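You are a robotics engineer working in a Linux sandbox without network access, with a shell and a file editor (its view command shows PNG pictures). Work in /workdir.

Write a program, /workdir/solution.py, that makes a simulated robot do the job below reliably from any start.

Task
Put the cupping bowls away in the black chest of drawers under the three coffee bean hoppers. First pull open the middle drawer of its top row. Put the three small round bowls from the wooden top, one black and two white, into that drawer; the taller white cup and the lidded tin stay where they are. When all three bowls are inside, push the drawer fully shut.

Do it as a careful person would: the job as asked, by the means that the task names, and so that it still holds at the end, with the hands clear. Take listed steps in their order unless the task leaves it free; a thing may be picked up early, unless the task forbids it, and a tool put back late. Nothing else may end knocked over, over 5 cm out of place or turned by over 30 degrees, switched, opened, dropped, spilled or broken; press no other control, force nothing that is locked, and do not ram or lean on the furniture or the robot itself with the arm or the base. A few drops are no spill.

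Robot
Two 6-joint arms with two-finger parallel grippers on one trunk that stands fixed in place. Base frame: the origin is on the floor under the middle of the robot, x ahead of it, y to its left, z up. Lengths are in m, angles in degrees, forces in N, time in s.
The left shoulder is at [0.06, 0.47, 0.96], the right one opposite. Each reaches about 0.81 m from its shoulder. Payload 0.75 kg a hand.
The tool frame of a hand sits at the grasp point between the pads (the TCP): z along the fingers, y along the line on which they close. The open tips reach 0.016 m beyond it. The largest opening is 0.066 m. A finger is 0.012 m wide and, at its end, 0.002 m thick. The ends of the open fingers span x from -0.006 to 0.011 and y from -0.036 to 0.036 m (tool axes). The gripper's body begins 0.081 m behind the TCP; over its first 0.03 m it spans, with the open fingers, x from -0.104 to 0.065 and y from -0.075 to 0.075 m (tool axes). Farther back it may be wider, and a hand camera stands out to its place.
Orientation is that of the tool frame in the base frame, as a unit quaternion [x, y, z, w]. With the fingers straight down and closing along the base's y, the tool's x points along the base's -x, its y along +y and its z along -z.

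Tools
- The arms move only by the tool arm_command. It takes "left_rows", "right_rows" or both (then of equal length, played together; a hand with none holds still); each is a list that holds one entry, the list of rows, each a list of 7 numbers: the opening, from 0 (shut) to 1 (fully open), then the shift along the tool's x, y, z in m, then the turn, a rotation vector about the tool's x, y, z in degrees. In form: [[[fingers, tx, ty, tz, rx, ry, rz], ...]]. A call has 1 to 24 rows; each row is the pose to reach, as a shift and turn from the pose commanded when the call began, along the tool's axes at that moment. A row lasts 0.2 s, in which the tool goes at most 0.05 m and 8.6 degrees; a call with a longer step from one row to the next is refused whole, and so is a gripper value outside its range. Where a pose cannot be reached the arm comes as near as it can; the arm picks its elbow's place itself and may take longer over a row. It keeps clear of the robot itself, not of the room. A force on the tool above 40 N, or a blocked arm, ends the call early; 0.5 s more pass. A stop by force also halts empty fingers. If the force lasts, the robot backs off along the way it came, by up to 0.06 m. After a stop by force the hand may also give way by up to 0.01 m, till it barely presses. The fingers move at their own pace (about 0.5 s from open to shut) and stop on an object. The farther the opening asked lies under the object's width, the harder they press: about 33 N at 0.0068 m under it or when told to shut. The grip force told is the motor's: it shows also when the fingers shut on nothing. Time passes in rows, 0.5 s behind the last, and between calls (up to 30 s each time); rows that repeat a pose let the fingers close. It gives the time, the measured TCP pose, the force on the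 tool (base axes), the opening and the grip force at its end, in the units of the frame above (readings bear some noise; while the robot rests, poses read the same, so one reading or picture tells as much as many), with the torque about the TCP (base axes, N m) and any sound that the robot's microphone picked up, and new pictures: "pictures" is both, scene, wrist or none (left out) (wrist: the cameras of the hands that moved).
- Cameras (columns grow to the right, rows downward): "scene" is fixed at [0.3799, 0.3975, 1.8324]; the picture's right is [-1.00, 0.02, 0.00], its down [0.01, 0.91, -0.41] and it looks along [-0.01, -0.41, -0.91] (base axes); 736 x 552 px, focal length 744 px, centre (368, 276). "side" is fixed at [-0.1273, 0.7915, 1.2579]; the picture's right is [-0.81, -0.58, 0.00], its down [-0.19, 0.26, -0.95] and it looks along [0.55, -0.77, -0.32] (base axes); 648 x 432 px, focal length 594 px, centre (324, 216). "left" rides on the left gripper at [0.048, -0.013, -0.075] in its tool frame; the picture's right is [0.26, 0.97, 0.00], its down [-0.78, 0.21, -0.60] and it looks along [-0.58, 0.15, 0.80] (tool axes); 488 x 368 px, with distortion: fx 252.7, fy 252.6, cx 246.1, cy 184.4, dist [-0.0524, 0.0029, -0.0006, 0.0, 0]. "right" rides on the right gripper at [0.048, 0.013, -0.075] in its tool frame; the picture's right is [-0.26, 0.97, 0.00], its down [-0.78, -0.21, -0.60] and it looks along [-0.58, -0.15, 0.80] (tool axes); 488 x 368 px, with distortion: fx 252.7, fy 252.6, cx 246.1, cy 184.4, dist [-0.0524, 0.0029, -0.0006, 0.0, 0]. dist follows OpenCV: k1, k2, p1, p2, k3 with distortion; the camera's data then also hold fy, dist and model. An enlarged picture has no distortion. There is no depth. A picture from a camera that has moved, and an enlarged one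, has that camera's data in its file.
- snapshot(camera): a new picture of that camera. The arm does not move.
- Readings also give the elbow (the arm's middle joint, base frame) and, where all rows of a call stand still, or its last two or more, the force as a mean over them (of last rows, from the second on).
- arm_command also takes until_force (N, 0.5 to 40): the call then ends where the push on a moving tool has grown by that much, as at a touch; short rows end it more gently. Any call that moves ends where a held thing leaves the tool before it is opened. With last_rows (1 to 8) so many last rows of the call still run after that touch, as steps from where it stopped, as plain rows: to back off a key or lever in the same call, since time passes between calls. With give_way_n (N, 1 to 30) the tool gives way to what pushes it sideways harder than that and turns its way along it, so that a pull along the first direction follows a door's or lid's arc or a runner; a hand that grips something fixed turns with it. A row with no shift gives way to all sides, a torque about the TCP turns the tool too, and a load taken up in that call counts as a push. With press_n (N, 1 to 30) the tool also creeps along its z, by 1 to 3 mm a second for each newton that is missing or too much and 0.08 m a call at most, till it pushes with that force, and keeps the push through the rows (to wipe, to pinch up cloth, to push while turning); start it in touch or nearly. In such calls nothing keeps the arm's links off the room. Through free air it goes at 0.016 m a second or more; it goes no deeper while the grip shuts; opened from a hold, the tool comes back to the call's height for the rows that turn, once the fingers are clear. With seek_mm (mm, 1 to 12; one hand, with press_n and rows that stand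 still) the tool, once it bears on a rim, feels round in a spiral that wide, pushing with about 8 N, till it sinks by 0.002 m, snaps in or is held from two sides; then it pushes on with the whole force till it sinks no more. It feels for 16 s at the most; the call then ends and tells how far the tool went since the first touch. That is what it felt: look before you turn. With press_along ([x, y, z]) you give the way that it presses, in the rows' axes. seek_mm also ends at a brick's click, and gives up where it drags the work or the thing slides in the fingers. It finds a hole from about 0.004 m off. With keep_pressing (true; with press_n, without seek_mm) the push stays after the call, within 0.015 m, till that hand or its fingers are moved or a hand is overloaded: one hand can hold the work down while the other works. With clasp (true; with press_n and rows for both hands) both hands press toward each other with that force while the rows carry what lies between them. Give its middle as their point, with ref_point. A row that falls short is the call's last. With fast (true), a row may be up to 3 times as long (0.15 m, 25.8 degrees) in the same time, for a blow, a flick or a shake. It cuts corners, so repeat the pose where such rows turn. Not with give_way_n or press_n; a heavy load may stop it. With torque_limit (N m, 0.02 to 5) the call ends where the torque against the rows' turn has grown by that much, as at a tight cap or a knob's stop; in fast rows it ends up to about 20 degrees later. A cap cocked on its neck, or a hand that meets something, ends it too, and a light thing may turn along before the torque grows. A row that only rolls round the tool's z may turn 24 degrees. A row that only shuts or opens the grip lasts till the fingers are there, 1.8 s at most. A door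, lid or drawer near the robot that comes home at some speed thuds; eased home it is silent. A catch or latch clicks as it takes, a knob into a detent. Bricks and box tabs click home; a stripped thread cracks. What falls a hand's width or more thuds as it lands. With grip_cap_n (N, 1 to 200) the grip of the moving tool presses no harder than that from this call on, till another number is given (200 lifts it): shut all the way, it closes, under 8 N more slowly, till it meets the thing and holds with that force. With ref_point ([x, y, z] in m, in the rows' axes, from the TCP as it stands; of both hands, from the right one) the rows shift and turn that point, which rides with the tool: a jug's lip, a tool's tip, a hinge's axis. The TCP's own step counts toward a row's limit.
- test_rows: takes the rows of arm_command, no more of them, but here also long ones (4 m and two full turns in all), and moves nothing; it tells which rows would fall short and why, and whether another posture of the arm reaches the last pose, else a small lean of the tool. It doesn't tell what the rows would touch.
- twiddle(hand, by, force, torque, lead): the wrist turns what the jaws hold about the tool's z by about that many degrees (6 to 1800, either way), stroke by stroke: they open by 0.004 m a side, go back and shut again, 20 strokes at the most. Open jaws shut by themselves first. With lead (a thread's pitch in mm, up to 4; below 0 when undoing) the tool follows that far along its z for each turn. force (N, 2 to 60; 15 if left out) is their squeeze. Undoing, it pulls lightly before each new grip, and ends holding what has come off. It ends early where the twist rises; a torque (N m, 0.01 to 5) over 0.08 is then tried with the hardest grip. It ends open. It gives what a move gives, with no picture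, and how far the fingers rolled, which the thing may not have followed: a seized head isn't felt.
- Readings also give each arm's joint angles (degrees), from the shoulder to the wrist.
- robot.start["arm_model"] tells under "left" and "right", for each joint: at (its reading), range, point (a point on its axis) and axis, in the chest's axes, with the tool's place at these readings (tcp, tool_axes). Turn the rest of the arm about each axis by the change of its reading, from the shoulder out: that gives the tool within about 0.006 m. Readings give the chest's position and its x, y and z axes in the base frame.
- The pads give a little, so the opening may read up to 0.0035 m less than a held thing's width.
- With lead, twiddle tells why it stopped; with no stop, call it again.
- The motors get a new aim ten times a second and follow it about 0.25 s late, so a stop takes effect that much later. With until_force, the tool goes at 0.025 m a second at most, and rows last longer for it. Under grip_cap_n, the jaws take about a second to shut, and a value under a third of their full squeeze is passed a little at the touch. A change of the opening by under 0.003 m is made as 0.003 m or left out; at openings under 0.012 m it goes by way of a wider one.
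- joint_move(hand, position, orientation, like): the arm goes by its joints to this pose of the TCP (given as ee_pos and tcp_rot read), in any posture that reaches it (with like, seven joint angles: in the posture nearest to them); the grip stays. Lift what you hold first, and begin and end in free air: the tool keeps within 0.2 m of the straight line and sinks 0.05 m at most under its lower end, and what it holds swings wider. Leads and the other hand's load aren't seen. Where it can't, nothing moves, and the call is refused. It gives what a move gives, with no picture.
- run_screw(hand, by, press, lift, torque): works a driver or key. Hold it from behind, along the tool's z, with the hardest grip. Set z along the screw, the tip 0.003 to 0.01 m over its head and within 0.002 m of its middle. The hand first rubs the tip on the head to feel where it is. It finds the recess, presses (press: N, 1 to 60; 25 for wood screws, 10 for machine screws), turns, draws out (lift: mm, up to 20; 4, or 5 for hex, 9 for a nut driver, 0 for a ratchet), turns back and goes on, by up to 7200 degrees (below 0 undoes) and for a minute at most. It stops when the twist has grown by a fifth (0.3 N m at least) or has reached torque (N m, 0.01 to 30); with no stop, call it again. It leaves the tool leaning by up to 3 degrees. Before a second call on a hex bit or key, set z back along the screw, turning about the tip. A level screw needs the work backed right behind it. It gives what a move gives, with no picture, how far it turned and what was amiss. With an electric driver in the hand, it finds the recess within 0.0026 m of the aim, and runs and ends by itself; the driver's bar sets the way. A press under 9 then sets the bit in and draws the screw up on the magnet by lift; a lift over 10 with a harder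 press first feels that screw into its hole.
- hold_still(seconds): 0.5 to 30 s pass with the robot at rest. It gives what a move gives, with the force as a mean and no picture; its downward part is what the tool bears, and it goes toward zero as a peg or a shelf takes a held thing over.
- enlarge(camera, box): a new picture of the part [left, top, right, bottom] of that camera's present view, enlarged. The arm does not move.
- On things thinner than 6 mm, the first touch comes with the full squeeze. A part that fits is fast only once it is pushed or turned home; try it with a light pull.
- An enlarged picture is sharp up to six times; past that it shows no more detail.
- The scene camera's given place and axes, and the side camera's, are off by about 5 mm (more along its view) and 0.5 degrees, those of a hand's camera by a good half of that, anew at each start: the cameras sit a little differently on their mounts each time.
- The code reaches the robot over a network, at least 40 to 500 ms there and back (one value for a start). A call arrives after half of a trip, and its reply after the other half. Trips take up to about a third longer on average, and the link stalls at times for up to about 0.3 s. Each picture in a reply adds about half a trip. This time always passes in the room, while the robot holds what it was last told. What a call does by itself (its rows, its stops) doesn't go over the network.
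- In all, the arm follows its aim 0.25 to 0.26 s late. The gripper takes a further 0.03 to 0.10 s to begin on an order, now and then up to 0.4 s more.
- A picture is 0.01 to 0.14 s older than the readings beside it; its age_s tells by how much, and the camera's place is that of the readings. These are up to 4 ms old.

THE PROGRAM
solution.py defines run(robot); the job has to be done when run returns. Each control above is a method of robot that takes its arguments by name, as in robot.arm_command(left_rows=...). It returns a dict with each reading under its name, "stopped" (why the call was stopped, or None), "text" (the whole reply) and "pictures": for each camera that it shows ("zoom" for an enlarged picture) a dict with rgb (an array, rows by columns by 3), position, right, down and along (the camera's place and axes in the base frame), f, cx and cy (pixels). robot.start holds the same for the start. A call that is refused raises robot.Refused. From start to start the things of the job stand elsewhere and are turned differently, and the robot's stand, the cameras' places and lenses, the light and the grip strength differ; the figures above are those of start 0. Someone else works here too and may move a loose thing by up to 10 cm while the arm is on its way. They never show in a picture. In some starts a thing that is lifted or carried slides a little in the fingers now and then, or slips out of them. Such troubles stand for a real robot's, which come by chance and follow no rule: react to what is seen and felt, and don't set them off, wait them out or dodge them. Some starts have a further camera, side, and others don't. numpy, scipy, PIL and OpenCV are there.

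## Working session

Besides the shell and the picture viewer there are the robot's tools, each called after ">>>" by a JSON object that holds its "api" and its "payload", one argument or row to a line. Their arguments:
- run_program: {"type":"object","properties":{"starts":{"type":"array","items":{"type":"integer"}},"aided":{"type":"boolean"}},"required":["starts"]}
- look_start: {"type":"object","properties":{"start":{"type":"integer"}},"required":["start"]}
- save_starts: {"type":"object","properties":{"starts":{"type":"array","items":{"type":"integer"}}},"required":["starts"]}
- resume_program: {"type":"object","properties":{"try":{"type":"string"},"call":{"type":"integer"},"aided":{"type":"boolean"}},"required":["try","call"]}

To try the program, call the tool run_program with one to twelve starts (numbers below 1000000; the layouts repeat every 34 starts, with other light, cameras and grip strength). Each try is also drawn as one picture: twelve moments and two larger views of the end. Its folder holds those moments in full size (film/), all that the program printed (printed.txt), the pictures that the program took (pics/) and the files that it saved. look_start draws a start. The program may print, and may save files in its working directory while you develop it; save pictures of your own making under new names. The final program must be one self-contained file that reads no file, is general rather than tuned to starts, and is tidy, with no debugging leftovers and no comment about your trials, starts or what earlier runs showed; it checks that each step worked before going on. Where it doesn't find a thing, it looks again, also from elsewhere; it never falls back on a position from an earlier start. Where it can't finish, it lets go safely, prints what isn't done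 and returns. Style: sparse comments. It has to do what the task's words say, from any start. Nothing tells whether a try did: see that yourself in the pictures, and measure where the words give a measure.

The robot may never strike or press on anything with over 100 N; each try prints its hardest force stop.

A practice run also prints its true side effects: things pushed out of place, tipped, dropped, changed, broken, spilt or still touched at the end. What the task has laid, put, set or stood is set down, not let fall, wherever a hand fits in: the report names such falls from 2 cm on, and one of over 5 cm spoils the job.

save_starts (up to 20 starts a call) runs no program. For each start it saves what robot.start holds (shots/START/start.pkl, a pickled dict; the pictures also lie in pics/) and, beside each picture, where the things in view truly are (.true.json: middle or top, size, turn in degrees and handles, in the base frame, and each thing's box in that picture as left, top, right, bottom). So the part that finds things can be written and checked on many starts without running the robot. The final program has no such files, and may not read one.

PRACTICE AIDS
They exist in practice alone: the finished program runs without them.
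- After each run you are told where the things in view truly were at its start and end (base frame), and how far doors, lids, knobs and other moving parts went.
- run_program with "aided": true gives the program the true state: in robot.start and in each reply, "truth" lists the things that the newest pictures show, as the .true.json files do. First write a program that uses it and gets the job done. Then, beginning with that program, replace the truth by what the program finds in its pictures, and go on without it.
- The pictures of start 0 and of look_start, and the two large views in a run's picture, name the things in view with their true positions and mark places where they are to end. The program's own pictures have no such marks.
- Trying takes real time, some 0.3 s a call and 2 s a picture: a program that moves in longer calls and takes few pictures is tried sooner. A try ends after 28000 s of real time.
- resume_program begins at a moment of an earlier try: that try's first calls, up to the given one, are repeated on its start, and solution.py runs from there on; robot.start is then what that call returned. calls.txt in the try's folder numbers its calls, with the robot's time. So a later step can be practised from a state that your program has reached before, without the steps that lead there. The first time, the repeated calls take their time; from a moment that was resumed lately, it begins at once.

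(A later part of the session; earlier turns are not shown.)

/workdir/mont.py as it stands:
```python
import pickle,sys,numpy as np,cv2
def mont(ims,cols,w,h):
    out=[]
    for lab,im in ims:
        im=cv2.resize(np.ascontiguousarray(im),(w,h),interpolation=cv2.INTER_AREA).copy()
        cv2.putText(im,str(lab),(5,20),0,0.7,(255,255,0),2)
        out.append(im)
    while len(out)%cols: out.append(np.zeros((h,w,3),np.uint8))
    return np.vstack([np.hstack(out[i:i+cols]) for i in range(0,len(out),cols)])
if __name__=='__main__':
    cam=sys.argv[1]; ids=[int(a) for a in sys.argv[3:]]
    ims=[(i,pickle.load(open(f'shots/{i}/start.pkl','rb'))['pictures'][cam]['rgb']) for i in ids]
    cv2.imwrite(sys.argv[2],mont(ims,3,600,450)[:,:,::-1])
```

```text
truly, at the start (base frame, m): top spare lid drawer middle [0.642, -0.239, 0.754], slid to 0.0 (shut 0.0, open 0.218); cupping bowl middle [0.424, -0.382, 0.93], turned 45.0 degrees; cupping bowl middle [0.495, -0.283, 0.93], turned 45.0 degrees; cupping bowl middle [0.491, -0.463, 0.93], turned 45.0 degrees; decaf bean bin lever middle [0.565, -0.347, 1.166], turned to -0.0 degrees (shut 0.0, open 50.0); refill tin lid middle [0.587, -0.516, 1.025], turned -135.0 degrees; refill tin middle [0.587, -0.516, 0.955], turned -135.0 degrees; top sachet drawer middle [0.43, -0.451, 0.754], slid to 0.0 (shut 0.0, open 0.218); locker door nine middle [0.724, 0.652, 1.208], turned to 0.0 degrees (shut 0.0, open 95.0); locker door thirteen middle [0.724, 0.652, 0.982], turned to 0.0 degrees (shut 0.0, open 95.0); kenya bean bin lever middle [0.713, -0.199, 1.166], turned to -0.0 degrees (shut 0.0, open 50.0)
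truly, at the end (base frame, m): top spare lid drawer middle [0.642, -0.239, 0.754], slid to -0.0 (shut 0.0, open 0.218); cupping bowl middle [0.684, -0.198, 0.726], turned 170.0 degrees; cupping bowl middle [0.713, -0.298, 0.726], turned 100.0 degrees; cupping bowl middle [0.612, -0.284, 0.726], turned -129.0 degrees; decaf bean bin lever middle [0.565, -0.347, 1.166], turned to -0.0 degrees (shut 0.0, open 50.0); refill tin lid middle [0.587, -0.516, 1.025], turned -135.0 degrees; refill tin middle [0.587, -0.516, 0.955], turned -135.0 degrees; top sachet drawer middle [0.43, -0.451, 0.754], slid to 0.0 (shut 0.0, open 0.218)
truly, parts that move: top spare lid drawer slides from 0 (shut) to 218 (open) mm: 0 at the start, 0 to 218.4 on the way, -0 at the end; decaf bean bin lever turns from 0 (shut) to 50 (open) degrees: -0 at the start, -0 to -0 on the way, -0 at the end; top sachet drawer slides from 0 (shut) to 218 (open) mm: 0 at the start, 0 to 0 on the way, 0 at the end; locker door nine turns from 0 (shut) to 95 (open) degrees: 0 at the start, 0 to 0 on the way, 0 at the end; locker door thirteen turns from 0 (shut) to 95 (open) degrees: 0 at the start, 0 to 0 on the way, 0 at the end; kenya bean bin lever turns from 0 (shut) to 50 (open) degrees: -0 at the start, -0 to -0 on the way, -0 at the end; brazil bean bin lever turns from 0 (shut) to 50 (open) degrees: -0 at the start, -0 to -0 on the way, -0 at the end; second spare lid drawer slides from 0 (shut) to 218 (open) mm: 0 at the start, 0 to 0 on the way, 0 at the end
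ends [35, 35] ('gap', 34, 'len', 237) [77, 63, 47, -59, 94, 128]
 262.0    mv r at [-257, -35, 854] err [1, -1, -2] [-1, 0, 0] F [17, -26, 4] w 0 lead [1, -4, -6, -5, 1, 4] 
 262.0   look 31 right sc 45 0.53 chg [3, 1, -1] [-1, -5, -2] pulled 215 place [544, -140] -44.7 off [13, 2, 0, -29, -2, -19]
 263.3    mv r at [-258, -33, 852] err [0, 0, -4] [0, 0, 0] F [-8, 14, -6] w 0 lead [1, -23, -9, -1, 4, -1] 
 264.1    mv r at [-258, -35, 854] err [0, -1, -2] [0, 0, 0] F [5, -6, -5] w 0 lead [0, -29, -8, -2, 2, -2] 
 265.7    mv r at [-212, -17, 836] err [-1, 1, 3] [0, 0, 0] F [-15, 26, -9] w 0 lead [-2, -31, 10, -7, -5, 8] 
 266.5    mv r at [-210, -17, 831] err [1, 0, -2] [0, 0, 0] F [-15, 28, -9] w 0 lead [-2, -32, 6, -5, -2, 7] 
 266.5 DRIVE 1
 272.7    nudge at [-14, -120, 8295] aim [31, -95, 8383] F [0, -23, 8] 
 272.7    mv r at [-1, -12, 830] err [-3, 3, 0] [1, 1, 0] F [0, -23, 8] w 0 lead [-5, -6, -1, -9, 1, 4] 
 275.9    SOUND ['heard: thud']
 275.9    mv r at [18, -12, 831] err [1, 3, 2] [0, 0, 0] F [-2, -6, 5] w 0 lead [-3, -5, -2, -7, 1, 3] 
 276.6    nudge at [181, -108, 8312] aim [255, -94, 8393] F [-4, -9, 6] 
 277.4    nudge at [179, -97, 8310] aim [298, -94, 8393] F [-8, 1, 2] 
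 278.2    nudge at [182, -84, 8306] aim [341, -95, 8393] F [-9, 2, 2] 
 278.9    nudge at [181, -70, 8303] aim [384, -95, 8393] F [-13, -2, 3] 
 279.7    nudge at [183, -54, 8299] aim [427, -95, 8393] F [-14, 3, 2] 
 280.5    nudge at [184, -45, 8298] aim [470, -95, 8393] F [-17, 1, 3] 
 281.3    nudge at [186, -36, 8287] aim [513, -95, 8393] F [-18, 10, 0] 
 282.1    nudge at [185, -26, 8279] aim [555, -95, 8393] F [-21, 9, -1] 
 284.9    mv r at [-64, -11, 836] err [1, 1, -2] [0, 0, 0] F [2, -1, -7] w 0 lead [3, -28, -9, 1, 7, -1] 
 284.9 MEASURE_DRAWER -0.0008484986732307728
 284.9   plan viewpoint w 732 gap 35 [0.91, 0.59, 0.91, -0.58, 1.26, 2.77]
 284.9    route ends [35, 35] ('gap', 35, 'len', 217) [52, 34, 52, -33, 72, 158]
 289.8    mv r at [-87, 24, 1058] err [-1, 1, 8] [1, 0, 0] F [-2, 16, 1] w 66 lead [-4, -31, 4, 1, -9, 4] 
 289.8   look 32 right sc 83 0.48 chg [0, -3, 1] [0, 0, 0] pulled 0 place [544, -140] -44.7 off [12, 2, -1, -29, -2, -20]
 289.8 PARK right
 289.8    route ends [35, 35] ('gap', 35, 'len', 492) [0, -30, 105, 0, 105, 0]
 295.3    mv r at [23, -449, 1136] err [-6, -6, 8] [1, -1, 0] F [6, 7, 9] w 66 lead [-5, -12, 10, 1, -4, -4] 
Done: the three bowls are in the drawer and it is shut.








































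cpu 84 looks 33

start 113: the program ran to its end; ended at 388 s after 148 calls; force stops 0; side effects: none; picture: runs/017_start113/film.png
truly, at the start (base frame, m): top spare lid drawer middle [0.571, -0.381, 0.754], slid to 0.0 (shut 0.0, open 0.218); cupping bowl middle [0.303, -0.541, 0.93], turned 27.0 degrees; cupping bowl middle [0.427, -0.421, 0.93], turned 45.0 degrees; cupping bowl middle [0.358, -0.703, 0.93], turned -116.0 degrees; decaf bean bin lever middle [0.494, -0.489, 1.166], turned to -0.0 degrees (shut 0.0, open 50.0); locker door nine middle [0.653, 0.51, 1.208], turned to 0.0 degrees (shut 0.0, open 95.0); kenya bean bin lever middle [0.643, -0.34, 1.166], turned to -0.0 degrees (shut 0.0, open 50.0); locker door thirteen middle [0.653, 0.51, 0.982], turned to 0.0 degrees (shut 0.0, open 95.0); refill tin lid middle [0.519, -0.655, 1.025], turned -135.0 degrees; decaf bean bin hopper lid middle [0.563, -0.478, 1.466], turned to -0.0 degrees (shut 0.0, open 100.0); refill tin middle [0.519, -0.655, 0.955], turned -135.0 degrees; locker door five middle [0.653, 0.51, 1.432], turned to 0.0 degrees (shut 0.0, open 95.0)
truly, at the end (base frame, m): top spare lid drawer middle [0.571, -0.381, 0.754], slid to -0.0 (shut 0.0, open 0.218); cupping bowl middle [0.532, -0.419, 0.726], turned -131.0 degrees; cupping bowl middle [0.648, -0.452, 0.726], turned 26.0 degrees; cupping bowl middle [0.612, -0.342, 0.726], turned 72.0 degrees; decaf bean bin lever middle [0.494, -0.489, 1.166], turned to -0.0 degrees (shut 0.0, open 50.0); refill tin lid middle [0.519, -0.655, 1.025], turned -135.0 degrees; refill tin middle [0.519, -0.655, 0.955], turned -135.0 degrees; locker door nine middle [0.653, 0.51, 1.208], turned to 0.0 degrees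 (shut 0.0, open 95.0); top sachet drawer middle [0.359, -0.593, 0.754], slid to 0.0 (shut 0.0, open 0.218); kenya bean bin lever middle [0.643, -0.34, 1.166], turned to -0.0 degrees (shut 0.0, open 50.0); locker door thirteen middle [0.653, 0.51, 0.982], turned to 0.0 degrees (shut 0.0, open 95.0)
truly, parts that move: top spare lid drawer slides from 0 (shut) to 218 (open) mm: 0 at the start, 0 to 218.4 on the way, -0 at the end; decaf bean bin lever turns from 0 (shut) to 50 (open) degrees: -0 at the start, -0 to -0 on the way, -0 at the end; locker door nine turns from 0 (shut) to 95 (open) degrees: 0 at the start, 0 to 0 on the way, 0 at the end; kenya bean bin lever turns from 0 (shut) to 50 (open) degrees: -0 at the start, -0 to -0 on the way, -0 at the end; locker door thirteen turns from 0 (shut) to 95 (open) degrees: 0 at the start, 0 to 0 on the way, 0 at the end; decaf bean bin hopper lid turns from 0 (shut) to 100 (open) degrees: -0 at the start, -0 to -0 on the way, -0 at the end; locker door five turns from 0 (shut) to 95 (open) degrees: 0 at the start, 0 to 0 on the way, 0 at the end; top sachet drawer slides from 0 (shut) to 218 (open) mm: 0 at the start, 0 to 0 on the way, 0 at the end
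3, -2, 20]
 340.6     rounds [(0.95, [-91, 53]), (0.77, [10, 0]), (0.72, [-94, -55])]
 340.6  stowed [[-92, 53], [10, 0], [-95, -55]] expected [[-86, 50], [10, 3], [-94, -58]]
 340.6 SHOVE 1
 340.6   plan shove_plan w 30 gap 21 [0.09, 1.21, -0.07, -0.07, 0.16, 0.05, 0.0, 0.83, 0.22]
 340.6    route ends [35, 21] ('gap', 21, 'len', 215) [78, 56, 66, -51, 107, 126]
 352.4    mv r at [-267, 10, 853] err [-2, 1, 2] [0, 1, 0] F [11, -17, 5] w 0 lead [2, -2, -5, -8, 4, 6] 
 352.4   look 39 right sc 57 0.52 chg [-2, 3, 2] [1, 2, 1] pulled 217 place [473, -280] -44.8 off [1, -1, 3, 2, -2, 20]
 354.1    mv r at [-266, 9, 851] err [0, 0, 0] [0, 0, 0] F [-2, 3, 3] w 0 lead [1, -2, -1, -5, 3, 2] 
 356.1    mv r at [-214, 6, 829] err [1, 1, -3] [0, 0, 0] F [-10, 16, -10] w 0 lead [-2, -27, 1, -5, 1, 1] 
 357.1    mv r at [-215, 6, 831] err [0, 0, -1] [0, 0, 0] F [-9, 17, -10] w 0 lead [2, -28, 0, -5, 6, -4] 
 357.1 DRIVE 1
 363.8    nudge at [-9, 72, 8341] aim [25, 88, 8416] F [-4, 4, 0] 
 363.8    mv r at [-1, 7, 834] err [-2, 2, 5] [1, 0, 0] F [-4, 4, 0] w 0 lead [-4, -9, 3, -8, 0, 2] 
 367.4    SOUND ['heard: thud']
 367.4    mv r at [19, 3, 828] err [2, -1, -1] [0, 0, 0] F [-1, 1, 5] w 0 lead [-1, -1, -2, -5, 3, 1] 
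 368.5    nudge at [196, 30, 8274] aim [242, 48, 8318] F [-4, -1, 4] 
 369.5    nudge at [197, 33, 8273] aim [277, 48, 8318] F [-9, -2, 6] 
 370.6    nudge at [200, 39, 8271] aim [312, 48, 8318] F [-13, -1, 4] 
 371.6    nudge at [200, 43, 8268] aim [346, 48, 8318] F [-16, 0, 4] 
 372.6    nudge at [201, 50, 8264] aim [381, 48, 8318] F [-19, -5, 6] 
 373.6    nudge at [201, 56, 8261] aim [416, 48, 8318] F [-23, -6, 6] 
 376.5    mv r at [-65, 8, 840] err [-2, 1, 2] [0, 0, 0] F [2, -1, -9] w 0 lead [1, -25, -6, -2, 3, 0] 
 376.5 MEASURE_DRAWER -0.003529550799841543
 376.5   plan viewpoint w 726 gap 35 [0.81, 0.12, 1.59, -0.58, 1.08, 2.78]
 376.5    route ends [35, 35] ('gap', 35, 'len', 213) [46, 7, 91, -33, 62, 159]
 382.1    mv r at [-73, 39, 1054] err [0, -3, 5] [0, 0, 0] F [-1, 4, -6] w 66 lead [-2, -23, -4, -1, -7, 2] 
 382.1   look 40 right sc 109 0.56 chg [1, 1, 1] [0, 2, -1] pulled 0 place [473, -280] -44.8 off [1, -1, 3, 2, -2, 20]
 382.1 PARK right
 382.1    route ends [35, 35] ('gap', 35, 'len', 344) [0, -30, 105, 0, 105, 0]
 388.0    mv r at [-27, -294, 1130] err [-3, -4, 4] [1, -1, 0] F [6, 8, 8] w 66 lead [-2, -9, -2, 1, 3, -4] 
Done: the three bowls are in the drawer and it is shut.








































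cpu 111 looks 41

start 116: the program ran to its end; ended at 348 s after 147 calls; force stops 0; side effects: none; picture: runs/017_start116/film.png
truly, at the start (base frame, m): top spare lid drawer middle [0.642, -0.169, 0.754], slid to 0.0 (shut 0.0, open 0.218); cupping bowl middle [0.316, -0.428, 0.93], turned 153.0 degrees; cupping bowl middle [0.459, -0.337, 0.93], turned -45.0 degrees; cupping bowl middle [0.433, -0.504, 0.93], turned 45.0 degrees; decaf bean bin lever middle [0.565, -0.277, 1.166], turned to -0.0 degrees (shut 0.0, open 50.0); refill tin lid middle [0.528, -0.557, 1.025], turned -135.0 degrees; refill tin middle [0.528, -0.557, 0.955], turned -135.0 degrees; top sachet drawer middle [0.43, -0.381, 0.754], slid to 0.0 (shut 0.0, open 0.218); locker door nine middle [0.724, 0.722, 1.208], turned to 0.0 degrees (shut 0.0, open 95.0); locker door thirteen middle [0.724, 0.722, 0.982], turned to 0.0 degrees (shut 0.0, open 95.0)
truly, at the end (base frame, m): top spare lid drawer middle [0.642, -0.169, 0.754], slid to -0.0 (shut 0.0, open 0.218); cupping bowl middle [0.608, -0.203, 0.726], turned -67.0 degrees; cupping bowl middle [0.736, -0.244, 0.726], turned -18.0 degrees; cupping bowl middle [0.694, -0.135, 0.726], turned -178.0 degrees; refill tin lid middle [0.528, -0.557, 1.025], turned -135.0 degrees; refill tin middle [0.528, -0.557, 0.955], turned -135.0 degrees; decaf bean bin lever middle [0.565, -0.277, 1.166], turned to -0.0 degrees (shut 0.0, open 50.0); top sachet drawer middle [0.43, -0.381, 0.754], slid to 0.0 (shut 0.0, open 0.218)
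truly, parts that move: top spare lid drawer slides from 0 (shut) to 218 (open) mm: 0 at the start, 0 to 218.4 on the way, -0 at the end; decaf bean bin lever turns from 0 (shut) to 50 (open) degrees: -0 at the start, -0 to -0 on the way, -0 at the end; top sachet drawer slides from 0 (shut) to 218 (open) mm: 0 at the start, 0 to 0 on the way, 0 at the end; locker door nine turns from 0 (shut) to 95 (open) degrees: 0 at the start, 0 to 0 on the way, 0 at the end; locker door thirteen turns from 0 (shut) to 95 (open) degrees: 0 at the start, 0 to 0 on the way, 0 at the end; kenya bean bin lever turns from 0 (shut) to 50 (open) degrees: -0 at the start, -0 to -0 on the way, -0 at the end; brazil bean bin lever turns from 0 (shut) to 50 (open) degrees: -0 at the start, -0 to -0 on the way, -0 at the end; second spare lid drawer slides from 0 (shut) to 218 (open) mm: 0 at the start, 0 to 0 on the way, 0 at the end
     rounds [(0.99, [-80, 60]), (0.81, [22, 11]), (0.62, [-96, -48])]
 301.2  stowed [[-80, 60], [22, 11], [-96, -48]] expected [[-78, 58], [20, 12], [-94, -48]]
 301.2 SHOVE 1
 301.2   plan shove_plan w 28 gap 20 [6.1, 0.92, 0.44, 0.09, 0.47, -0.1, -0.04, 0.83, 0.22]
 301.2    route ends [35, 25] ('gap', 25, 'len', 211) [82, 61, 44, -61, 87, 133]
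 311.1    mv r at [-254, -77, 862] err [-1, -2, -2] [0, 0, 0] F [17, -21, 3] w 0 lead [2, -4, -10, -4, 5, -2] 
 311.1   look 31 right sc 89 0.61 chg [0, 1, -3] [1, -7, 1] pulled 218 place [547, -64] -44.9 off [-10, -1, 1, 41, -7, 14]
 312.6    mv r at [-253, -75, 863] err [0, 0, -1] [0, 0, 0] F [4, -8, 1] w 0 lead [-1, -10, -8, -4, 5, -2] 
 314.7    mv r at [-215, -51, 835] err [-2, 0, 0] [0, 0, 0] F [-2, 2, 5] w 0 lead [-2, -7, 6, -4, -5, 3] 
 314.7 DRIVE 1
 321.6    mv r at [-1, -51, 830] err [-2, -1, 1] [0, 0, 0] F [-2, 3, 4] w 0 lead [-4, -3, 0, -5, 4, 0] 
 325.0    SOUND ['heard: thud']
 325.0    mv r at [19, -52, 827] err [2, -2, -2] [-1, 0, 0] F [-2, 4, 4] w 0 lead [-3, -3, 2, -7, 4, 1] 
 326.0    nudge at [190, -523, 8265] aim [267, -521, 8313] F [-6, 6, 2] 
 327.0    nudge at [190, -518, 8262] aim [310, -521, 8313] F [-8, 4, 2] 
 327.9    nudge at [191, -512, 8250] aim [352, -522, 8313] F [-11, 3, 2] 
 328.9    nudge at [191, -504, 8240] aim [395, -522, 8313] F [-13, 4, 1] 
 329.9    nudge at [193, -501, 8229] aim [437, -522, 8313] F [-16, 9, 0] 
 330.8    nudge at [190, -495, 8221] aim [480, -522, 8313] F [-17, 6, 0] 
 331.8    nudge at [193, -489, 8215] aim [522, -522, 8313] F [-20, 7, -1] 
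 332.8    nudge at [193, -482, 8206] aim [564, -522, 8313] F [-22, 6, -1] 
 336.0    mv r at [-61, -69, 826] err [1, -3, -3] [-1, 0, 0] F [-3, 11, -10] w 0 lead [2, -31, 3, -1, 2, 2] 
 336.0 MEASURE_DRAWER -0.0017805897244974993
 336.0   plan viewpoint w 735 gap 35 [1.02, 0.68, 0.84, -0.75, 1.18, 2.81]
 336.0    route ends [27, 35] ('gap', 25, 'len', 233) [58, 39, 48, -43, 67, 161]
 341.8    mv r at [-79, 2, 1041] err [0, 1, 3] [1, 0, 0] F [-1, 1, -8] w 66 lead [-2, -30, -7, 1, 0, 0] 
 341.8   look 32 right sc 99 0.52 chg [0, -2, 1] [1, 1, 0] pulled 0 place [547, -64] -44.9 off [-10, -1, 1, 41, -7, 14]
 341.8 PARK right
 341.8    route ends [35, 35] ('gap', 35, 'len', 527) [0, -30, 105, 0, 105, 0]
 347.7    mv r at [67, -489, 1134] err [-4, -2, 6] [1, -2, 0] F [5, 7, 6] w 66 lead [-11, -14, 7, 5, 2, -11] 
Done: the three bowls are in the drawer and it is shut.








































cpu 85 looks 33

start 121: the program ran to its end; ended at 324 s after 136 calls; force stops 0; side effects: none; picture: runs/017_start121/film.png
truly, at the start (base frame, m): top spare lid drawer middle [0.642, -0.169, 0.754], slid to 0.0 (shut 0.0, open 0.218); cupping bowl middle [0.472, -0.363, 0.93], turned -129.0 degrees; cupping bowl middle [0.492, -0.215, 0.93], turned 45.0 degrees; cupping bowl middle [0.361, -0.42, 0.93], turned -60.0 degrees; decaf bean bin lever middle [0.565, -0.277, 1.166], turned to -0.0 degrees (shut 0.0, open 50.0); refill tin lid middle [0.584, -0.448, 1.025], turned -135.0 degrees; refill tin middle [0.584, -0.448, 0.955], turned -135.0 degrees; top sachet drawer middle [0.43, -0.381, 0.754], slid to 0.0 (shut 0.0, open 0.218); kenya bean bin lever middle [0.713, -0.128, 1.166], turned to -0.0 degrees (shut 0.0, open 50.0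)
truly, at the end (base frame, m): top spare lid drawer middle [0.642, -0.169, 0.754], slid to -0.0 (shut 0.0, open 0.218); cupping bowl middle [0.679, -0.117, 0.726], turned -32.0 degrees; cupping bowl middle [0.719, -0.23, 0.726], turned 85.0 degrees; cupping bowl middle [0.608, -0.193, 0.726], turned 100.0 degrees; refill tin lid middle [0.584, -0.448, 1.025], turned -135.0 degrees; decaf bean bin lever middle [0.565, -0.277, 1.166], turned to -0.0 degrees (shut 0.0, open 50.0); refill tin middle [0.584, -0.448, 0.955], turned -135.0 degrees; top sachet drawer middle [0.43, -0.381, 0.754], slid to 0.0 (shut 0.0, open 0.218)
truly, parts that move: top spare lid drawer slides from 0 (shut) to 218 (open) mm: 0 at the start, 0 to 218.4 on the way, -0 at the end; decaf bean bin lever turns from 0 (shut) to 50 (open) degrees: -0 at the start, -0 to -0 on the way, -0 at the end; top sachet drawer slides from 0 (shut) to 218 (open) mm: 0 at the start, 0 to 0 on the way, 0 at the end; kenya bean bin lever turns from 0 (shut) to 50 (open) degrees: -0 at the start, -0 to -0 on the way, -0 at the end; brazil bean bin lever turns from 0 (shut) to 50 (open) degrees: -0 at the start, -0 to -0 on the way, -0 at the end; second spare lid drawer slides from 0 (shut) to 218 (open) mm: 0 at the start, 0 to 0 on the way, 0 at the end; second sachet drawer slides from 0 (shut) to 218 (open) mm: 0 at the start, 0 to 0 on the way, 0 at the end; top napkin drawer slides from 0 (shut) to 218 (open) mm: 0 at the start, 0 to 0 on the way, 0 at the end
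20 [6.28, 1.01, 0.47, -0.06, 0.39, -0.16, -0.04, 0.83, 0.22]
 275.1    route ends [35, 26] ('gap', 26, 'len', 226) [82, 61, 48, -63, 86, 123]
 285.2    mv r at [-253, -76, 853] err [0, 1, -6] [-1, 0, 0] F [-4, 5, 5] w 0 lead [1, -7, 6, -6, -2, 5] 
 285.2   look 31 right sc 62 0.61 chg [-1, 4, 3] [0, 3, -3] pulled 216 place [543, -65] -44.7 off [-2, 0, 0, 18, -1, 30]
 287.2    mv r at [-251, -80, 856] err [2, -3, -3] [0, -1, 0] F [-6, 8, -8] w 0 lead [1, -29, -1, -4, 2, 1] 
 288.4    mv r at [-254, -77, 859] err [-1, 0, -1] [0, 0, 0] F [1, -1, -7] w 0 lead [-1, -28, -12, -1, -1, -3] 
 290.5    mv r at [-212, -51, 840] err [-1, 1, 6] [0, 0, 0] F [-4, 6, 5] w 0 lead [-2, -5, 5, -6, -6, 3] 
 291.4    mv r at [-211, -51, 833] err [1, 1, 0] [0, 0, 0] F [-5, 5, 5] w 0 lead [-1, -6, 6, -5, -5, 2] 
 291.4 DRIVE 1
 298.2    mv r at [-1, -52, 830] err [-3, -3, 1] [0, -1, 0] F [1, -6, 6] w 0 lead [-5, -3, -2, -5, 3, 3] 
 301.8    SOUND ['heard: thud']
 301.8    mv r at [21, -47, 833] err [4, 2, 5] [1, 0, 0] F [1, -9, 6] w 0 lead [-1, 0, -8, -3, 8, -1] 
 302.7    nudge at [212, -472, 8332] aim [268, -457, 8399] F [-4, 0, 4] 
 303.6    nudge at [213, -468, 8332] aim [311, -457, 8399] F [-5, -1, 4] 
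 304.5    nudge at [215, -457, 8329] aim [354, -457, 8399] F [-10, 7, 2] 
 305.4    nudge at [215, -452, 8319] aim [398, -457, 8398] F [-12, 8, 0] 
 306.4    nudge at [213, -446, 8306] aim [440, -457, 8398] F [-15, 11, 0] 
 307.4    nudge at [214, -439, 8296] aim [483, -458, 8398] F [-17, 12, -2] 
 308.3    nudge at [214, -435, 8292] aim [526, -458, 8398] F [-18, 5, -1] 
 309.2    nudge at [215, -428, 8287] aim [569, -458, 8398] F [-21, 7, -2] 
 312.3    mv r at [-61, -58, 840] err [0, 1, 3] [0, 0, 0] F [2, -3, -7] w 0 lead [1, -28, -7, -1, 5, 0] 
 312.3 MEASURE_DRAWER -0.0037367328052532317
 312.3   plan viewpoint w 735 gap 35 [1.03, 0.7, 0.79, -0.75, 1.2, 2.79]
 312.3    route ends [35, 35] ('gap', 35, 'len', 213) [59, 40, 45, -43, 69, 160]
 317.9    mv r at [-84, 8, 1043] err [0, 2, 2] [0, 0, 0] F [-1, 0, -6] w 66 lead [-1, -30, -7, -2, -4, 2] 
 317.9   look 32 right sc 92 0.51 chg [1, -1, 3] [-2, 4, -1] pulled 0 place [543, -65] -44.7 off [-2, -1, 0, 18, -1, 30]
 317.9 PARK right
 317.9    route ends [35, 35] ('gap', 35, 'len', 536) [0, -30, 105, 0, 105, 0]
 323.8    mv r at [72, -494, 1133] err [-2, -6, 5] [1, -1, 0] F [7, 7, 8] w 66 lead [3, -16, 7, 1, 2, 1] 
Done: the three bowls are in the drawer and it is shut.








































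cpu 84 looks 33

start 126: the program ran to its end; ended at 616 s after 243 calls; force stops 0; side effects: none; picture: runs/017_start126/film.png
truly, at the start (base frame, m): top spare lid drawer middle [0.573, 0.135, 0.754], slid to 0.0 (shut 0.0, open 0.218); cupping bowl middle [0.506, -0.226, 0.93], turned -160.0 degrees; cupping bowl middle [0.5, 0.015, 0.93], turned 90.0 degrees; cupping bowl middle [0.703, -0.223, 0.93], turned -9.0 degrees; kenya bean bin lever middle [0.595, 0.214, 1.166], turned to -0.0 degrees (shut 0.0, open 50.0); decaf bean bin lever middle [0.595, 0.004, 1.166], turned to -0.0 degrees (shut 0.0, open 50.0)
truly, at the end (base frame, m): top spare lid drawer middle [0.573, 0.135, 0.754], slid to -0.0 (shut 0.0, open 0.218); cupping bowl middle [0.571, 0.196, 0.726], turned 145.0 degrees; cupping bowl middle [0.658, 0.139, 0.726], turned 100.0 degrees; cupping bowl middle [0.583, 0.08, 0.726], turned 28.0 degrees; brazil bean bin lever middle [0.595, 0.424, 1.166], turned to -0.0 degrees (shut 0.0, open 50.0); locker door ten middle [0.201, 0.823, 1.208], turned to 0.0 degrees (shut 0.0, open 95.0); locker door fourteen middle [0.201, 0.823, 0.982], turned to 0.0 degrees (shut 0.0, open 95.0); locker door eleven middle [0.401, 0.823, 1.208], turned to 0.0 degrees (shut 0.0, open 95.0); bean cup middle [0.62, 0.48, 0.955], turned 90.0 degrees; locker door fifteen middle [0.401, 0.823, 0.982], turned to 0.0 degrees (shut 0.0, open 95.0); kenya bean bin lever middle [0.595, 0.214, 1.166], turned to -0.0 degrees (shut 0.0, open 50.0); locker door nine middle [0.001, 0.823, 1.208], turned to 0.0 degrees (shut 0.0, open 95.0)
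truly, parts that move: top spare lid drawer slides from 0 (shut) to 218 (open) mm: 0 at the start, 0 to 218.4 on the way, -0 at the end; kenya bean bin lever turns from 0 (shut) to 50 (open) degrees: -0 at the start, -0 to -0 on the way, -0 at the end; decaf bean bin lever turns from 0 (shut) to 50 (open) degrees: -0 at the start, -0 to -0 on the way, -0 at the end; brazil bean bin lever turns from 0 (shut) to 50 (open) degrees: -0 at the start, -0 to -0 on the way, -0 at the end; locker door ten turns from 0 (shut) to 95 (open) degrees: 0 at the start, 0 to 0 on the way, 0 at the end; locker door fourteen turns from 0 (shut) to 95 (open) degrees: 0 at the start, 0 to 0 on the way, 0 at the end; locker door eleven turns from 0 (shut) to 95 (open) degrees: 0 at the start, 0 to 0 on the way, 0 at the end; locker door fifteen turns from 0 (shut) to 95 (open) degrees: 0 at the start, 0 to 0 on the way, 0 at the end
3, 14, 9] w 0 lead [4, -2, -7, 8, 2, -2] 
 573.5    nudge at [174, -36, 8286] aim [257, -48, 8365] F [-22, 18, 12] 
 576.0    mv l at [-65, -2, 841] err [0, 2, -2] [0, 0, 1] F [5, -13, -12] w 0 lead [-3, -23, 4, 0, 2, -2] 
 576.0 MEASURE_DRAWER 0.0008684396536193656
 576.0   plan viewpoint w 740 gap 35 [-1.21, 0.01, 1.96, 1.14, 1.04, 2.23]
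 576.0    route ends [20, 35] ('gap', 20, 'len', 191) [-69, 1, 113, 66, 59, 128]
 580.4    mv l at [-85, 18, 1031] err [-2, 2, 1] [0, 0, 0] F [-1, -1, -8] w 66 lead [4, -19, -12, -2, -3, 6] 
 580.4   look 54 left sc 135 0.6 chg [-2, -2, 1] [1, 0, 1] pulled 27 place [433, 135] -0.1 off [4, -1, 6, -11, -4, -2]
 580.4 SHOVE 1
 580.4   plan shove_plan w 16 gap 16 [6.3, 1.27, 0.0, 0.01, 0.01, -0.0, 0.0, 0.83, 0.03]
 580.4    route ends [35, 24] ('gap', 24, 'len', 187) [-73, 34, 119, 99, 67, -153]
 593.3    mv l at [-75, -3, 849] err [0, -4, 2] [0, 0, 0] F [-4, 12, 7] w 0 lead [-2, 0, -6, 4, 6, -8] 
 593.3   look 55 left sc 25 0.54 chg [-6, 0, -2] [4, 1, 3] pulled 25 place [433, 135] -0.1 off [4, -1, 6, -11, -5, -1]
 594.7    mv l at [-76, 1, 845] err [0, 1, -2] [0, 0, 0] F [2, -6, 3] w 0 lead [3, -2, 3, 4, 7, -4] 
 596.8    mv l at [-21, -1, 831] err [2, -2, 0] [0, 0, 0] F [-7, 10, 7] w 0 lead [2, -3, -8, 2, -1, -1] 
 596.8 DRIVE 1
 598.1    mv l at [0, 0, 830] err [0, 0, -1] [0, 0, 0] F [-7, 11, 8] w 0 lead [2, -2, -6, 7, 2, -1] 
 600.9    mv l at [17, -1, 831] err [-1, -2, 0] [1, 0, 0] F [-12, 12, 9] w 0 lead [4, -3, -6, 8, -1, -1] 
 601.8    nudge at [169, -25, 8298] aim [245, -43, 8364] F [-21, 17, 11] 
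 602.7    nudge at [169, -34, 8294] aim [280, -43, 8365] F [-28, 21, 13] 
 605.2    mv l at [-66, -2, 843] err [0, 1, -2] [0, 0, 0] F [6, -11, -12] w 0 lead [-2, -23, 5, 2, 4, -4] 
 605.2 MEASURE_DRAWER -0.00139377122242677
 605.2   plan viewpoint w 717 gap 35 [-1.05, -0.01, 1.84, 0.71, 0.66, -2.81]
 605.2    route ends [20, 35] ('gap', 20, 'len', 211) [-60, -1, 105, 40, 38, -161]
 611.1    mv l at [-65, -34, 1049] err [1, 2, 0] [0, 0, 0] F [0, -1, -8] w 66 lead [0, -21, -10, -4, -1, -1] 
 611.1   look 56 left sc 133 0.58 chg [-1, -2, 0] [2, 0, 1] pulled 1 place [434, 135] -0.1 off [4, -1, 5, -11, -4, -1]
 611.1 PARK left
 611.1    route ends [35, 35] ('gap', 35, 'len', 399) [0, -30, 105, 0, 105, 0]
 616.2    mv l at [-185, 330, 1128] err [-3, -2, 3] [0, -1, -1] F [1, -1, -10] w 66 lead [3, -10, -11, -2, 6, 3] 
Done: the three bowls are in the drawer and it is shut.








































cpu 173 looks 57
```

```bash
cd /workdir; ls -la runs/017_start108 runs/017_start109 | head -40; tail -5 runs/017_start108/calls.txt; tail -5 runs/017_start108/printed.txt | cut -c1-200; ls -la --time-style=full-iso runs/017_start*/printed.txt; free -m; dmesg 2>/dev/null | tail -5
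```

```text
runs/017_start108:
total 1480
drwxr-xr-x  4 agent agent    4096 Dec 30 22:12 .
drwxr-xr-x 33 agent agent    4096 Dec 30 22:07 ..
-rw-r--r--  1 agent agent    1303 Jan  1  1970 calls.txt
drwxr-xr-x  2 agent agent    4096 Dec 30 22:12 film
-rw-r--r--  1 agent agent 1406451 Jan  1  1970 film.png
drwxr-xr-x  2 agent agent    4096 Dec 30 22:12 pics
-rw-r--r--  1 agent agent    7789 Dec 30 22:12 printed.txt
-rw-r--r--  1 agent agent   75381 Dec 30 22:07 solution.py

runs/017_start109:
total 6204
drwxr-xr-x  4 agent agent    4096 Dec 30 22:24 .
drwxr-xr-x 33 agent agent    4096 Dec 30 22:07 ..
-rw-r--r--  1 agent agent    4742 Jan  1  1970 calls.txt
drwxr-xr-x  2 agent agent    4096 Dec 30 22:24 film
-rw-r--r--  1 agent agent 1333651 Jan  1  1970 film.png
-rw-r--r--  1 agent agent 4876038 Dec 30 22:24 log.pkl
drwxr-xr-x  2 agent agent    4096 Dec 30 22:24 pics
-rw-r--r--  1 agent agent   29693 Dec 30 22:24 printed.txt
-rw-r--r--  1 agent agent   75381 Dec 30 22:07 solution.py
57 137.4 s arm_command
58 137.8 s snapshot
59 142.4 s arm_command
60 142.8 s snapshot
61 146.7 s arm_command
 137.4     grip sc 22 0.53 tilt 43 lean 6 centre [-3, 43, 3]
 137.4   look 11 left sc 35 0.5 chg [1, -2, 1] [-2, -1, -1] pulled 217 place [436, 233] -0.1 off [5, -1, 2, -23, -11, -22]
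 142.4    mv l at [-54, -17, 869] err [2, 0, 0] [0, 0, 0] F [-11, 10, 0] w 7 lead [-1, 0, -8, 9, -2, -8] 
 142.4     grip sc 30 0.62 tilt 43 lean 6 centre [-1, 42, 4]
 142.4   look 12 left sc 6 0.33 chg [1, 1, -1] [-1, 0, 1] pulled 217 place [436, 233] -0.1 off [5, -1, 2, -23, -11, -22]
-rw-r--r-- 1 agent agent 32448 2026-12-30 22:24:18.593532155 +0000 runs/017_start105/printed.txt
-rw-r--r-- 1 agent agent 28686 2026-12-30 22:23:38.217637449 +0000 runs/017_start106/printed.txt
-rw-r--r-- 1 agent agent  7789 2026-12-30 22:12:15.901501673 +0000 runs/017_start108/printed.txt
-rw-r--r-- 1 agent agent 29693 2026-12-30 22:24:11.793531868 +0000 runs/017_start109/printed.txt
-rw-r--r-- 1 agent agent 32782 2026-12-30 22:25:42.617535699 +0000 runs/017_start110/printed.txt
-rw-r--r-- 1 agent agent 18932 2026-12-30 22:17:57.657516087 +0000 runs/017_start111/printed.txt
-rw-r--r-- 1 agent agent 18845 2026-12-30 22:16:34.869512596 +0000 runs/017_start112/printed.txt
-rw-r--r-- 1 agent agent 21779 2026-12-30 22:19:11.917519220 +0000 runs/017_start113/printed.txt
-rw-r--r-- 1 agent agent 19778 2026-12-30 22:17:50.277515776 +0000 runs/017_start116/printed.txt
-rw-r--r-- 1 agent agent 18805 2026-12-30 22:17:46.436871446 +0000 runs/017_start121/printed.txt
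-rw-r--r-- 1 agent agent 33836 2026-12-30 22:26:47.213538423 +0000 runs/017_start126/printed.txt
-rw-r--r-- 1 agent agent 30371 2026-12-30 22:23:04.451073847 +0000 runs/017_start5/printed.txt
               total        used        free      shared  buff/cache   available
Mem:            3984         281        3793          13          67        3703
Swap:              0           0           0
```

```bash
cd /workdir && cat lib.py | head -40; cat show.py; for s in 126 106 109 105 5; do echo == $s; grep -v '^$' runs/017_start$s/printed.txt | grep -E "SHOVE|SOUND|MEASURE|look.*pulled" | tail -11 | cut -c1-120; done
```

```text
import os,sys,pickle,time
os.environ.setdefault('OMP_NUM_THREADS','1');os.environ.setdefault('OPENBLAS_NUM_THREADS','1')
for _f in ['core','vision','plan','task']:
    if os.path.exists(f'/workdir/src/{_f}.py'): exec(compile(open(f'/workdir/src/{_f}.py').read(),f'/workdir/src/{_f}.py','exec'))
from dev import load,tile
np.set_printoptions(linewidth=200,suppress=True)
STARTS=sorted(int(d) for d in os.listdir('/workdir/shots'))
def qread(r,h): return rad(r[h+'_joint angles'])[[0,1,3,4,5,6]]*([-1,1,1,-1,1,-1] if h=='left' else 1)
def draw(view,edges=None,boxes=None,rounds=(),txt='',sc=1.,z=.96):
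    im=(255*np.clip((view.image-14)/255.,0,1)**.7).astype(np.uint8);im[view.clear==0]//=2
    im=cv2.resize(im,None,fx=sc,fy=sc,interpolation=cv2.INTER_CUBIC)
    def dots(P,c):
        uv=view.project(P)
        for x,y in (uv[view.shows(uv)]+.5)*sc: cv2.circle(im,(int(x),int(y)),1,c,-1)
    if edges is not None:
        P=edges.rows[::4,:3];dots(P[~hidden(view.p,P,boxes)],(0,255,0))
    for r in rounds:
        dots(ring(BOWL_R,z,24)+[*r.at,0],(255,0,0));x,y=view.project(np.r_[r.at,z])*sc
        cv2.putText(im,f'{r.score:.2f}/{r.shown:.1f}/{r.spot:.1f}',(int(np.clip(x-50,0,2000)),int(np.clip(y,10,2000))),0,.45,(0,0,255),2)
    cv2.putText(im,txt,(4,im.shape[0]-6),0,.55,(255,255,0),2);return im
import sys,cv2,numpy as np,os
from mont import mont
out,cols,w,gam=sys.argv[1],int(sys.argv[2]),int(sys.argv[3]),float(sys.argv[4])
ims=[]
for f in sys.argv[5:]:
    im=cv2.imread(f)
    im=(255*(im/255.)**gam).astype(np.uint8)
    ims.append((os.path.basename(f)[:-4],im))
cv2.imwrite(out,mont(ims,cols,w,w*3//4))
== 126
 542.8 MEASURE_DRAWER 0.033234326113368684
 548.2   look 52 left sc 139 0.61 chg [0, 0, 0] [0, 0, 0] pulled 31 place [433, 135] -0.1 off [4, -2, 7, -12, -5, -2]
 548.2 SHOVE 1
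 561.8   look 53 left sc 50 0.56 chg [1, 0, 0] [2, -2, 3] pulled 32 place [433, 135] -0.1 off [4, -2, 7, -12, -4, -2]
 569.3    SOUND ['heard: thud']
 576.0 MEASURE_DRAWER 0.0008684396536193656
 580.4   look 54 left sc 135 0.6 chg [-2, -2, 1] [1, 0, 1] pulled 27 place [433, 135] -0.1 off [4, -1, 6, -11, -4, -2]
 580.4 SHOVE 1
 593.3   look 55 left sc 25 0.54 chg [-6, 0, -2] [4, 1, 3] pulled 25 place [433, 135] -0.1 off [4, -1, 6, -11, -5, -1]
 605.2 MEASURE_DRAWER -0.00139377122242677
 611.1   look 56 left sc 133 0.58 chg [-1, -2, 0] [2, 0, 1] pulled 1 place [434, 135] -0.1 off [4, -1, 5, -11, -4, -1]
== 106
 451.9    SOUND ['heard: thud']
 454.4 MEASURE_DRAWER 0.001940555707896103
 460.6   look 44 left sc 104 0.52 chg [1, 0, 0] [0, 2, 1] pulled 15 place [429, 141] 0.4 off [0, -3, 4, 7, 17, 6]
 460.6 SHOVE 1
 469.5   look 45 left sc 13 0.39 chg [1, 0, 1] [-1, -1, -3] pulled 17 place [428, 141] 0.4 off [0, -3, 5, 8, 17, 6]
 483.2 MEASURE_DRAWER 0.00037307958411482087
 489.3   look 46 left sc 109 0.53 chg [0, -1, 0] [0, 1, 1] pulled 17 place [428, 141] 0.4 off [0, -3, 5, 7, 17, 6]
 489.3 SHOVE 1
 503.8   look 47 left sc 4 0.38 chg [-3, 0, 0] [0, -3, -1] pulled 17 place [428, 141] 0.4 off [0, -3, 5, 7, 17, 6]
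 516.6 MEASURE_DRAWER -0.0015063787393309568
 521.3   look 48 left sc 90 0.49 chg [0, -1, 1] [-2, 1, 0] pulled 0 place [428, 141] 0.4 off [0, -3, 4, 8, 18, 6]
== 109
 430.3    SOUND ['heard: thud']
 434.3 MEASURE_DRAWER -0.0011886122307622135
 440.2   look 47 left sc 110 0.5 chg [0, -1, 0] [1, 1, 1] pulled 26 place [426, 138] 0.5 off [-1, -1, 3, 8, 24, 20]
 440.2 SHOVE 1
 448.2   look 48 left sc 25 0.5 chg [-3, -1, -1] [-3, -3, 0] pulled 25 place [426, 138] 0.5 off [-1, -1, 3, 8, 24, 20]
 459.0 MEASURE_DRAWER -0.001978025196752487
 464.7   look 49 left sc 94 0.5 chg [0, -2, 1] [0, 1, 1] pulled 13 place [426, 138] 0.5 off [-1, 0, 2, 8, 24, 20]
 464.7 SHOVE 1
 475.5   look 50 left sc 18 0.55 chg [1, 0, 2] [-2, 1, 2] pulled 12 place [426, 138] 0.5 off [-1, -1, 3, 8, 24, 20]
 486.1 MEASURE_DRAWER -0.001664288850953679
 490.6   look 51 left sc 77 0.46 chg [2, -2, 1] [-3, 2, -2] pulled 0 place [426, 138] 0.5 off [-1, -1, 3, 8, 24, 20]
== 105
 456.4   look 47 scene sc 108 0.52 chg [0, 0, 0] [0, 0, 0] pulled 217 place [488, 187] 0.1 off 
 460.8   look 48 left sc 79 0.47 chg [-1, 3, 0] [0, 0, 0] pulled 218 place [488, 187] 0.1 off [-2, -1, 4, 3, -18, 31]
 460.8 SHOVE 1
 472.2   look 49 left sc 49 0.5 chg [-1, 2, 1] [-2, 2, 0] pulled 218 place [488, 187] 0.1 off [-2, -1, 4, 2, -18, 31]
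 485.3    SOUND ['heard: thud']
 487.7 MEASURE_DRAWER 0.003072901614385398
 493.3   look 50 left sc 102 0.54 chg [-1, -1, 2] [-1, 1, -1] pulled 5 place [488, 187] 0.1 off [-2, -1, 3, 2, -18, 31]
 493.3 SHOVE 1
 501.6   look 51 left sc 52 0.7 chg [-2, 0, 0] [1, 1, 2] pulled 4 place [488, 186] 0.1 off [-2, -1, 3, 2, -18, 32]
 516.2 MEASURE_DRAWER -0.003144078326353241
 522.1   look 52 left sc 120 0.56 chg [-1, -1, 3] [-2, 1, -2] pulled 0 place [488, 187] 0.1 off [-2, -1, 3, 2, -18, 31]
== 5
 416.4   look 44 scene sc 81 0.53 chg [0, 1, 0] [0, 0, 0] pulled 218 place [550, -72] -45.3 off 
 421.0   look 45 right sc 35 0.39 chg [2, 6, -1] [-4, 4, 0] pulled 216 place [549, -73] -45.2 off [12, 0, 4, -34, -16, 1
 421.0 SHOVE 1
 428.8   look 46 right sc 85 0.66 chg [4, 1, 1] [-1, 3, -2] pulled 216 place [549, -72] -45.2 off [12, -1, 4, -34, -16, 
 443.3    SOUND ['heard: thud']
 445.7 MEASURE_DRAWER 0.0045260022168183405
 451.7   look 47 right sc 112 0.59 chg [0, -2, -1] [-2, -1, 0] pulled 3 place [549, -72] -45.2 off [12, -1, 4, -34, -16,
 451.7 SHOVE 1
 460.1   look 48 right sc 28 0.59 chg [-2, 0, -1] [1, -3, -4] pulled 2 place [550, -72] -45.2 off [12, 0, 3, -34, -15, 1
 482.4 MEASURE_DRAWER -0.0014555472374615588
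 488.9   look 49 right sc 117 0.58 chg [0, -2, -1] [0, -1, -1] pulled 0 place [550, -72] -45.2 off [12, 0, 3, -34, -15, 
```

```bash
cd /workdir && for s in 5 105 106 109 110 111 112 113 116 121 126; do echo == $s; grep -v '^$' runs/017_start$s/printed.txt | sed -n '/UNLATCH/,/SURVEY/p' | grep -E "UNLATCH|DRIVE|nudge|SHOVE|MEASURE|REFUSED|halt|stopp" | awk '{ if ($2=="nudge") {n++; last=$0} else { if (n) print "      " n " nudges, last:" substr(last,16,90); n=0; print substr($0,1,60)} }'; grep -cE "Trying" runs/017_start$s/printed.txt; done
```

```text
== 5
  32.6 UNLATCH
      28 nudges, last: at [-534, -242, 7918] aim [-592, -196, 7967] F [-5, 6, 7] 
  59.9 DRIVE -1
      1 nudges, last: at [-2187, -265, 7921] aim [-2215, -221, 7958] F [12, -29, 12] 
  72.5 MEASURE_DRAWER 0.21900489825661312
  79.2 SHOVE -1
  92.4 DRIVE -1
      1 nudges, last: at [-1233, -63, 8412] aim [-1257, -30, 8523] F [0, -5, 3] 
 100.5 MEASURE_DRAWER 0.2169238969271106
 106.7 SHOVE -1
 118.3 DRIVE -1
      9 nudges, last: at [-1487, -20, 8368] aim [-1831, 32, 8682] F [13, -32, -5] 
 133.6 MEASURE_DRAWER 0.2270764507442573
0
== 105
  34.4 UNLATCH
      19 nudges, last: at [-101, 7, 7921] aim [-162, -28, 7955] F [17, -10, 1] 
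  52.9 DRIVE -1
  67.2 MEASURE_DRAWER 0.188899147525663
  72.1 SHOVE -1
  83.1 DRIVE -1
      6 nudges, last: at [-1471, 212, 8346] aim [-1526, 181, 8435] F [22, -9, 0] 
  96.4 MEASURE_DRAWER 0.22587373515930853
0
== 106
  36.1 UNLATCH
      13 nudges, last: at [-125, -8, 7875] aim [-189, -46, 7942] F [16, -11, 0] 
  50.5 DRIVE -1
  63.4 MEASURE_DRAWER 0.13829473265161343
  68.1 SHOVE -1
  84.3 DRIVE -1
      7 nudges, last: at [-1478, 4, 8346] aim [-1552, -38, 8457] F [21, -15, -2] 
 100.9 MEASURE_DRAWER 0.22597217136460554
0
== 109
  33.3 UNLATCH
      7 nudges, last: at [-130, -4, 7890] aim [-205, -28, 7937] F [16, -11, 0] 
  38.9 DRIVE -1
  50.2 MEASURE_DRAWER 0.1394168350347114
  54.9 SHOVE -1
  66.8 DRIVE -1
      7 nudges, last: at [-1485, 25, 8332] aim [-1549, -11, 8446] F [20, -14, -2] 
  81.6 MEASURE_DRAWER 0.22669554752319832
1
== 110
  36.2 UNLATCH
      6 nudges, last: at [-93, 19, 7897] aim [-148, -10, 7917] F [14, -5, 0] 
  42.2 DRIVE -1
  54.0 MEASURE_DRAWER 0.1410776500092159
  58.8 SHOVE -1
  70.0 DRIVE -1
      6 nudges, last: at [-1484, 218, 8448] aim [-1549, 184, 8543] F [23, -9, -8] 
  83.8 MEASURE_DRAWER 0.22625129537484245
1
== 111
  41.1 UNLATCH
      12 nudges, last: at [-148, -93, 7903] aim [-488, -64, 7969] F [15, -9, 6] 
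  55.1 DRIVE -1
      9 nudges, last: at [-2172, -107, 7897] aim [-2358, -124, 7918] F [19, -19, 9] 
  83.7 MEASURE_DRAWER 0.21697460777694944
0
== 112
  28.4 UNLATCH
      10 nudges, last: at [-244, -99, 7882] aim [-415, -32, 7972] F [4, -20, 8] 
  36.2 DRIVE -1
      1 nudges, last: at [-2167, -106, 7873] aim [-2239, -72, 7967] F [16, -28, 5] 
  51.1 MEASURE_DRAWER 0.21661171124809234
0
== 113
  30.6 UNLATCH
      8 nudges, last: at [-148, 72, 7885] aim [-269, 83, 7903] F [8, 0, 4] 
  38.9 DRIVE -1
      4 nudges, last: at [-2169, 65, 7873] aim [-2317, 71, 7923] F [19, -13, 3] 
  58.3 MEASURE_DRAWER 0.2167470380389288
2
== 116
  42.1 UNLATCH
      10 nudges, last: at [-133, -237, 7908] aim [-424, -183, 8084] F [17, -9, 0] 
  51.8 DRIVE -1
      5 nudges, last: at [-2194, -247, 7907] aim [-2303, -226, 7971] F [18, -29, 11] 
  75.3 MEASURE_DRAWER 0.21936653580551022
0
== 121
  37.2 UNLATCH
      6 nudges, last: at [-94, -278, 7870] aim [-262, -179, 8124] F [13, -17, 0] 
  42.9 DRIVE -1
  57.6 MEASURE_DRAWER 0.2121090733680194
0
== 126
  36.7 UNLATCH
      11 nudges, last: at [-136, -29, 7886] aim [-184, -9, 7913] F [16, -17, 0] 
  47.8 DRIVE -1
  61.4 MEASURE_DRAWER 0.14564895335136122
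  66.0 SHOVE -1
  77.7 DRIVE -1
  88.2 MEASURE_DRAWER 0.21312659596836805
  92.4 SHOVE -1
 108.6 DRIVE -1
      5 nudges, last: at [-1500, 15, 8412] aim [-1502, -39, 8582] F [16, -14, -5] 
 120.2 MEASURE_DRAWER 0.2282463904639471
0
```

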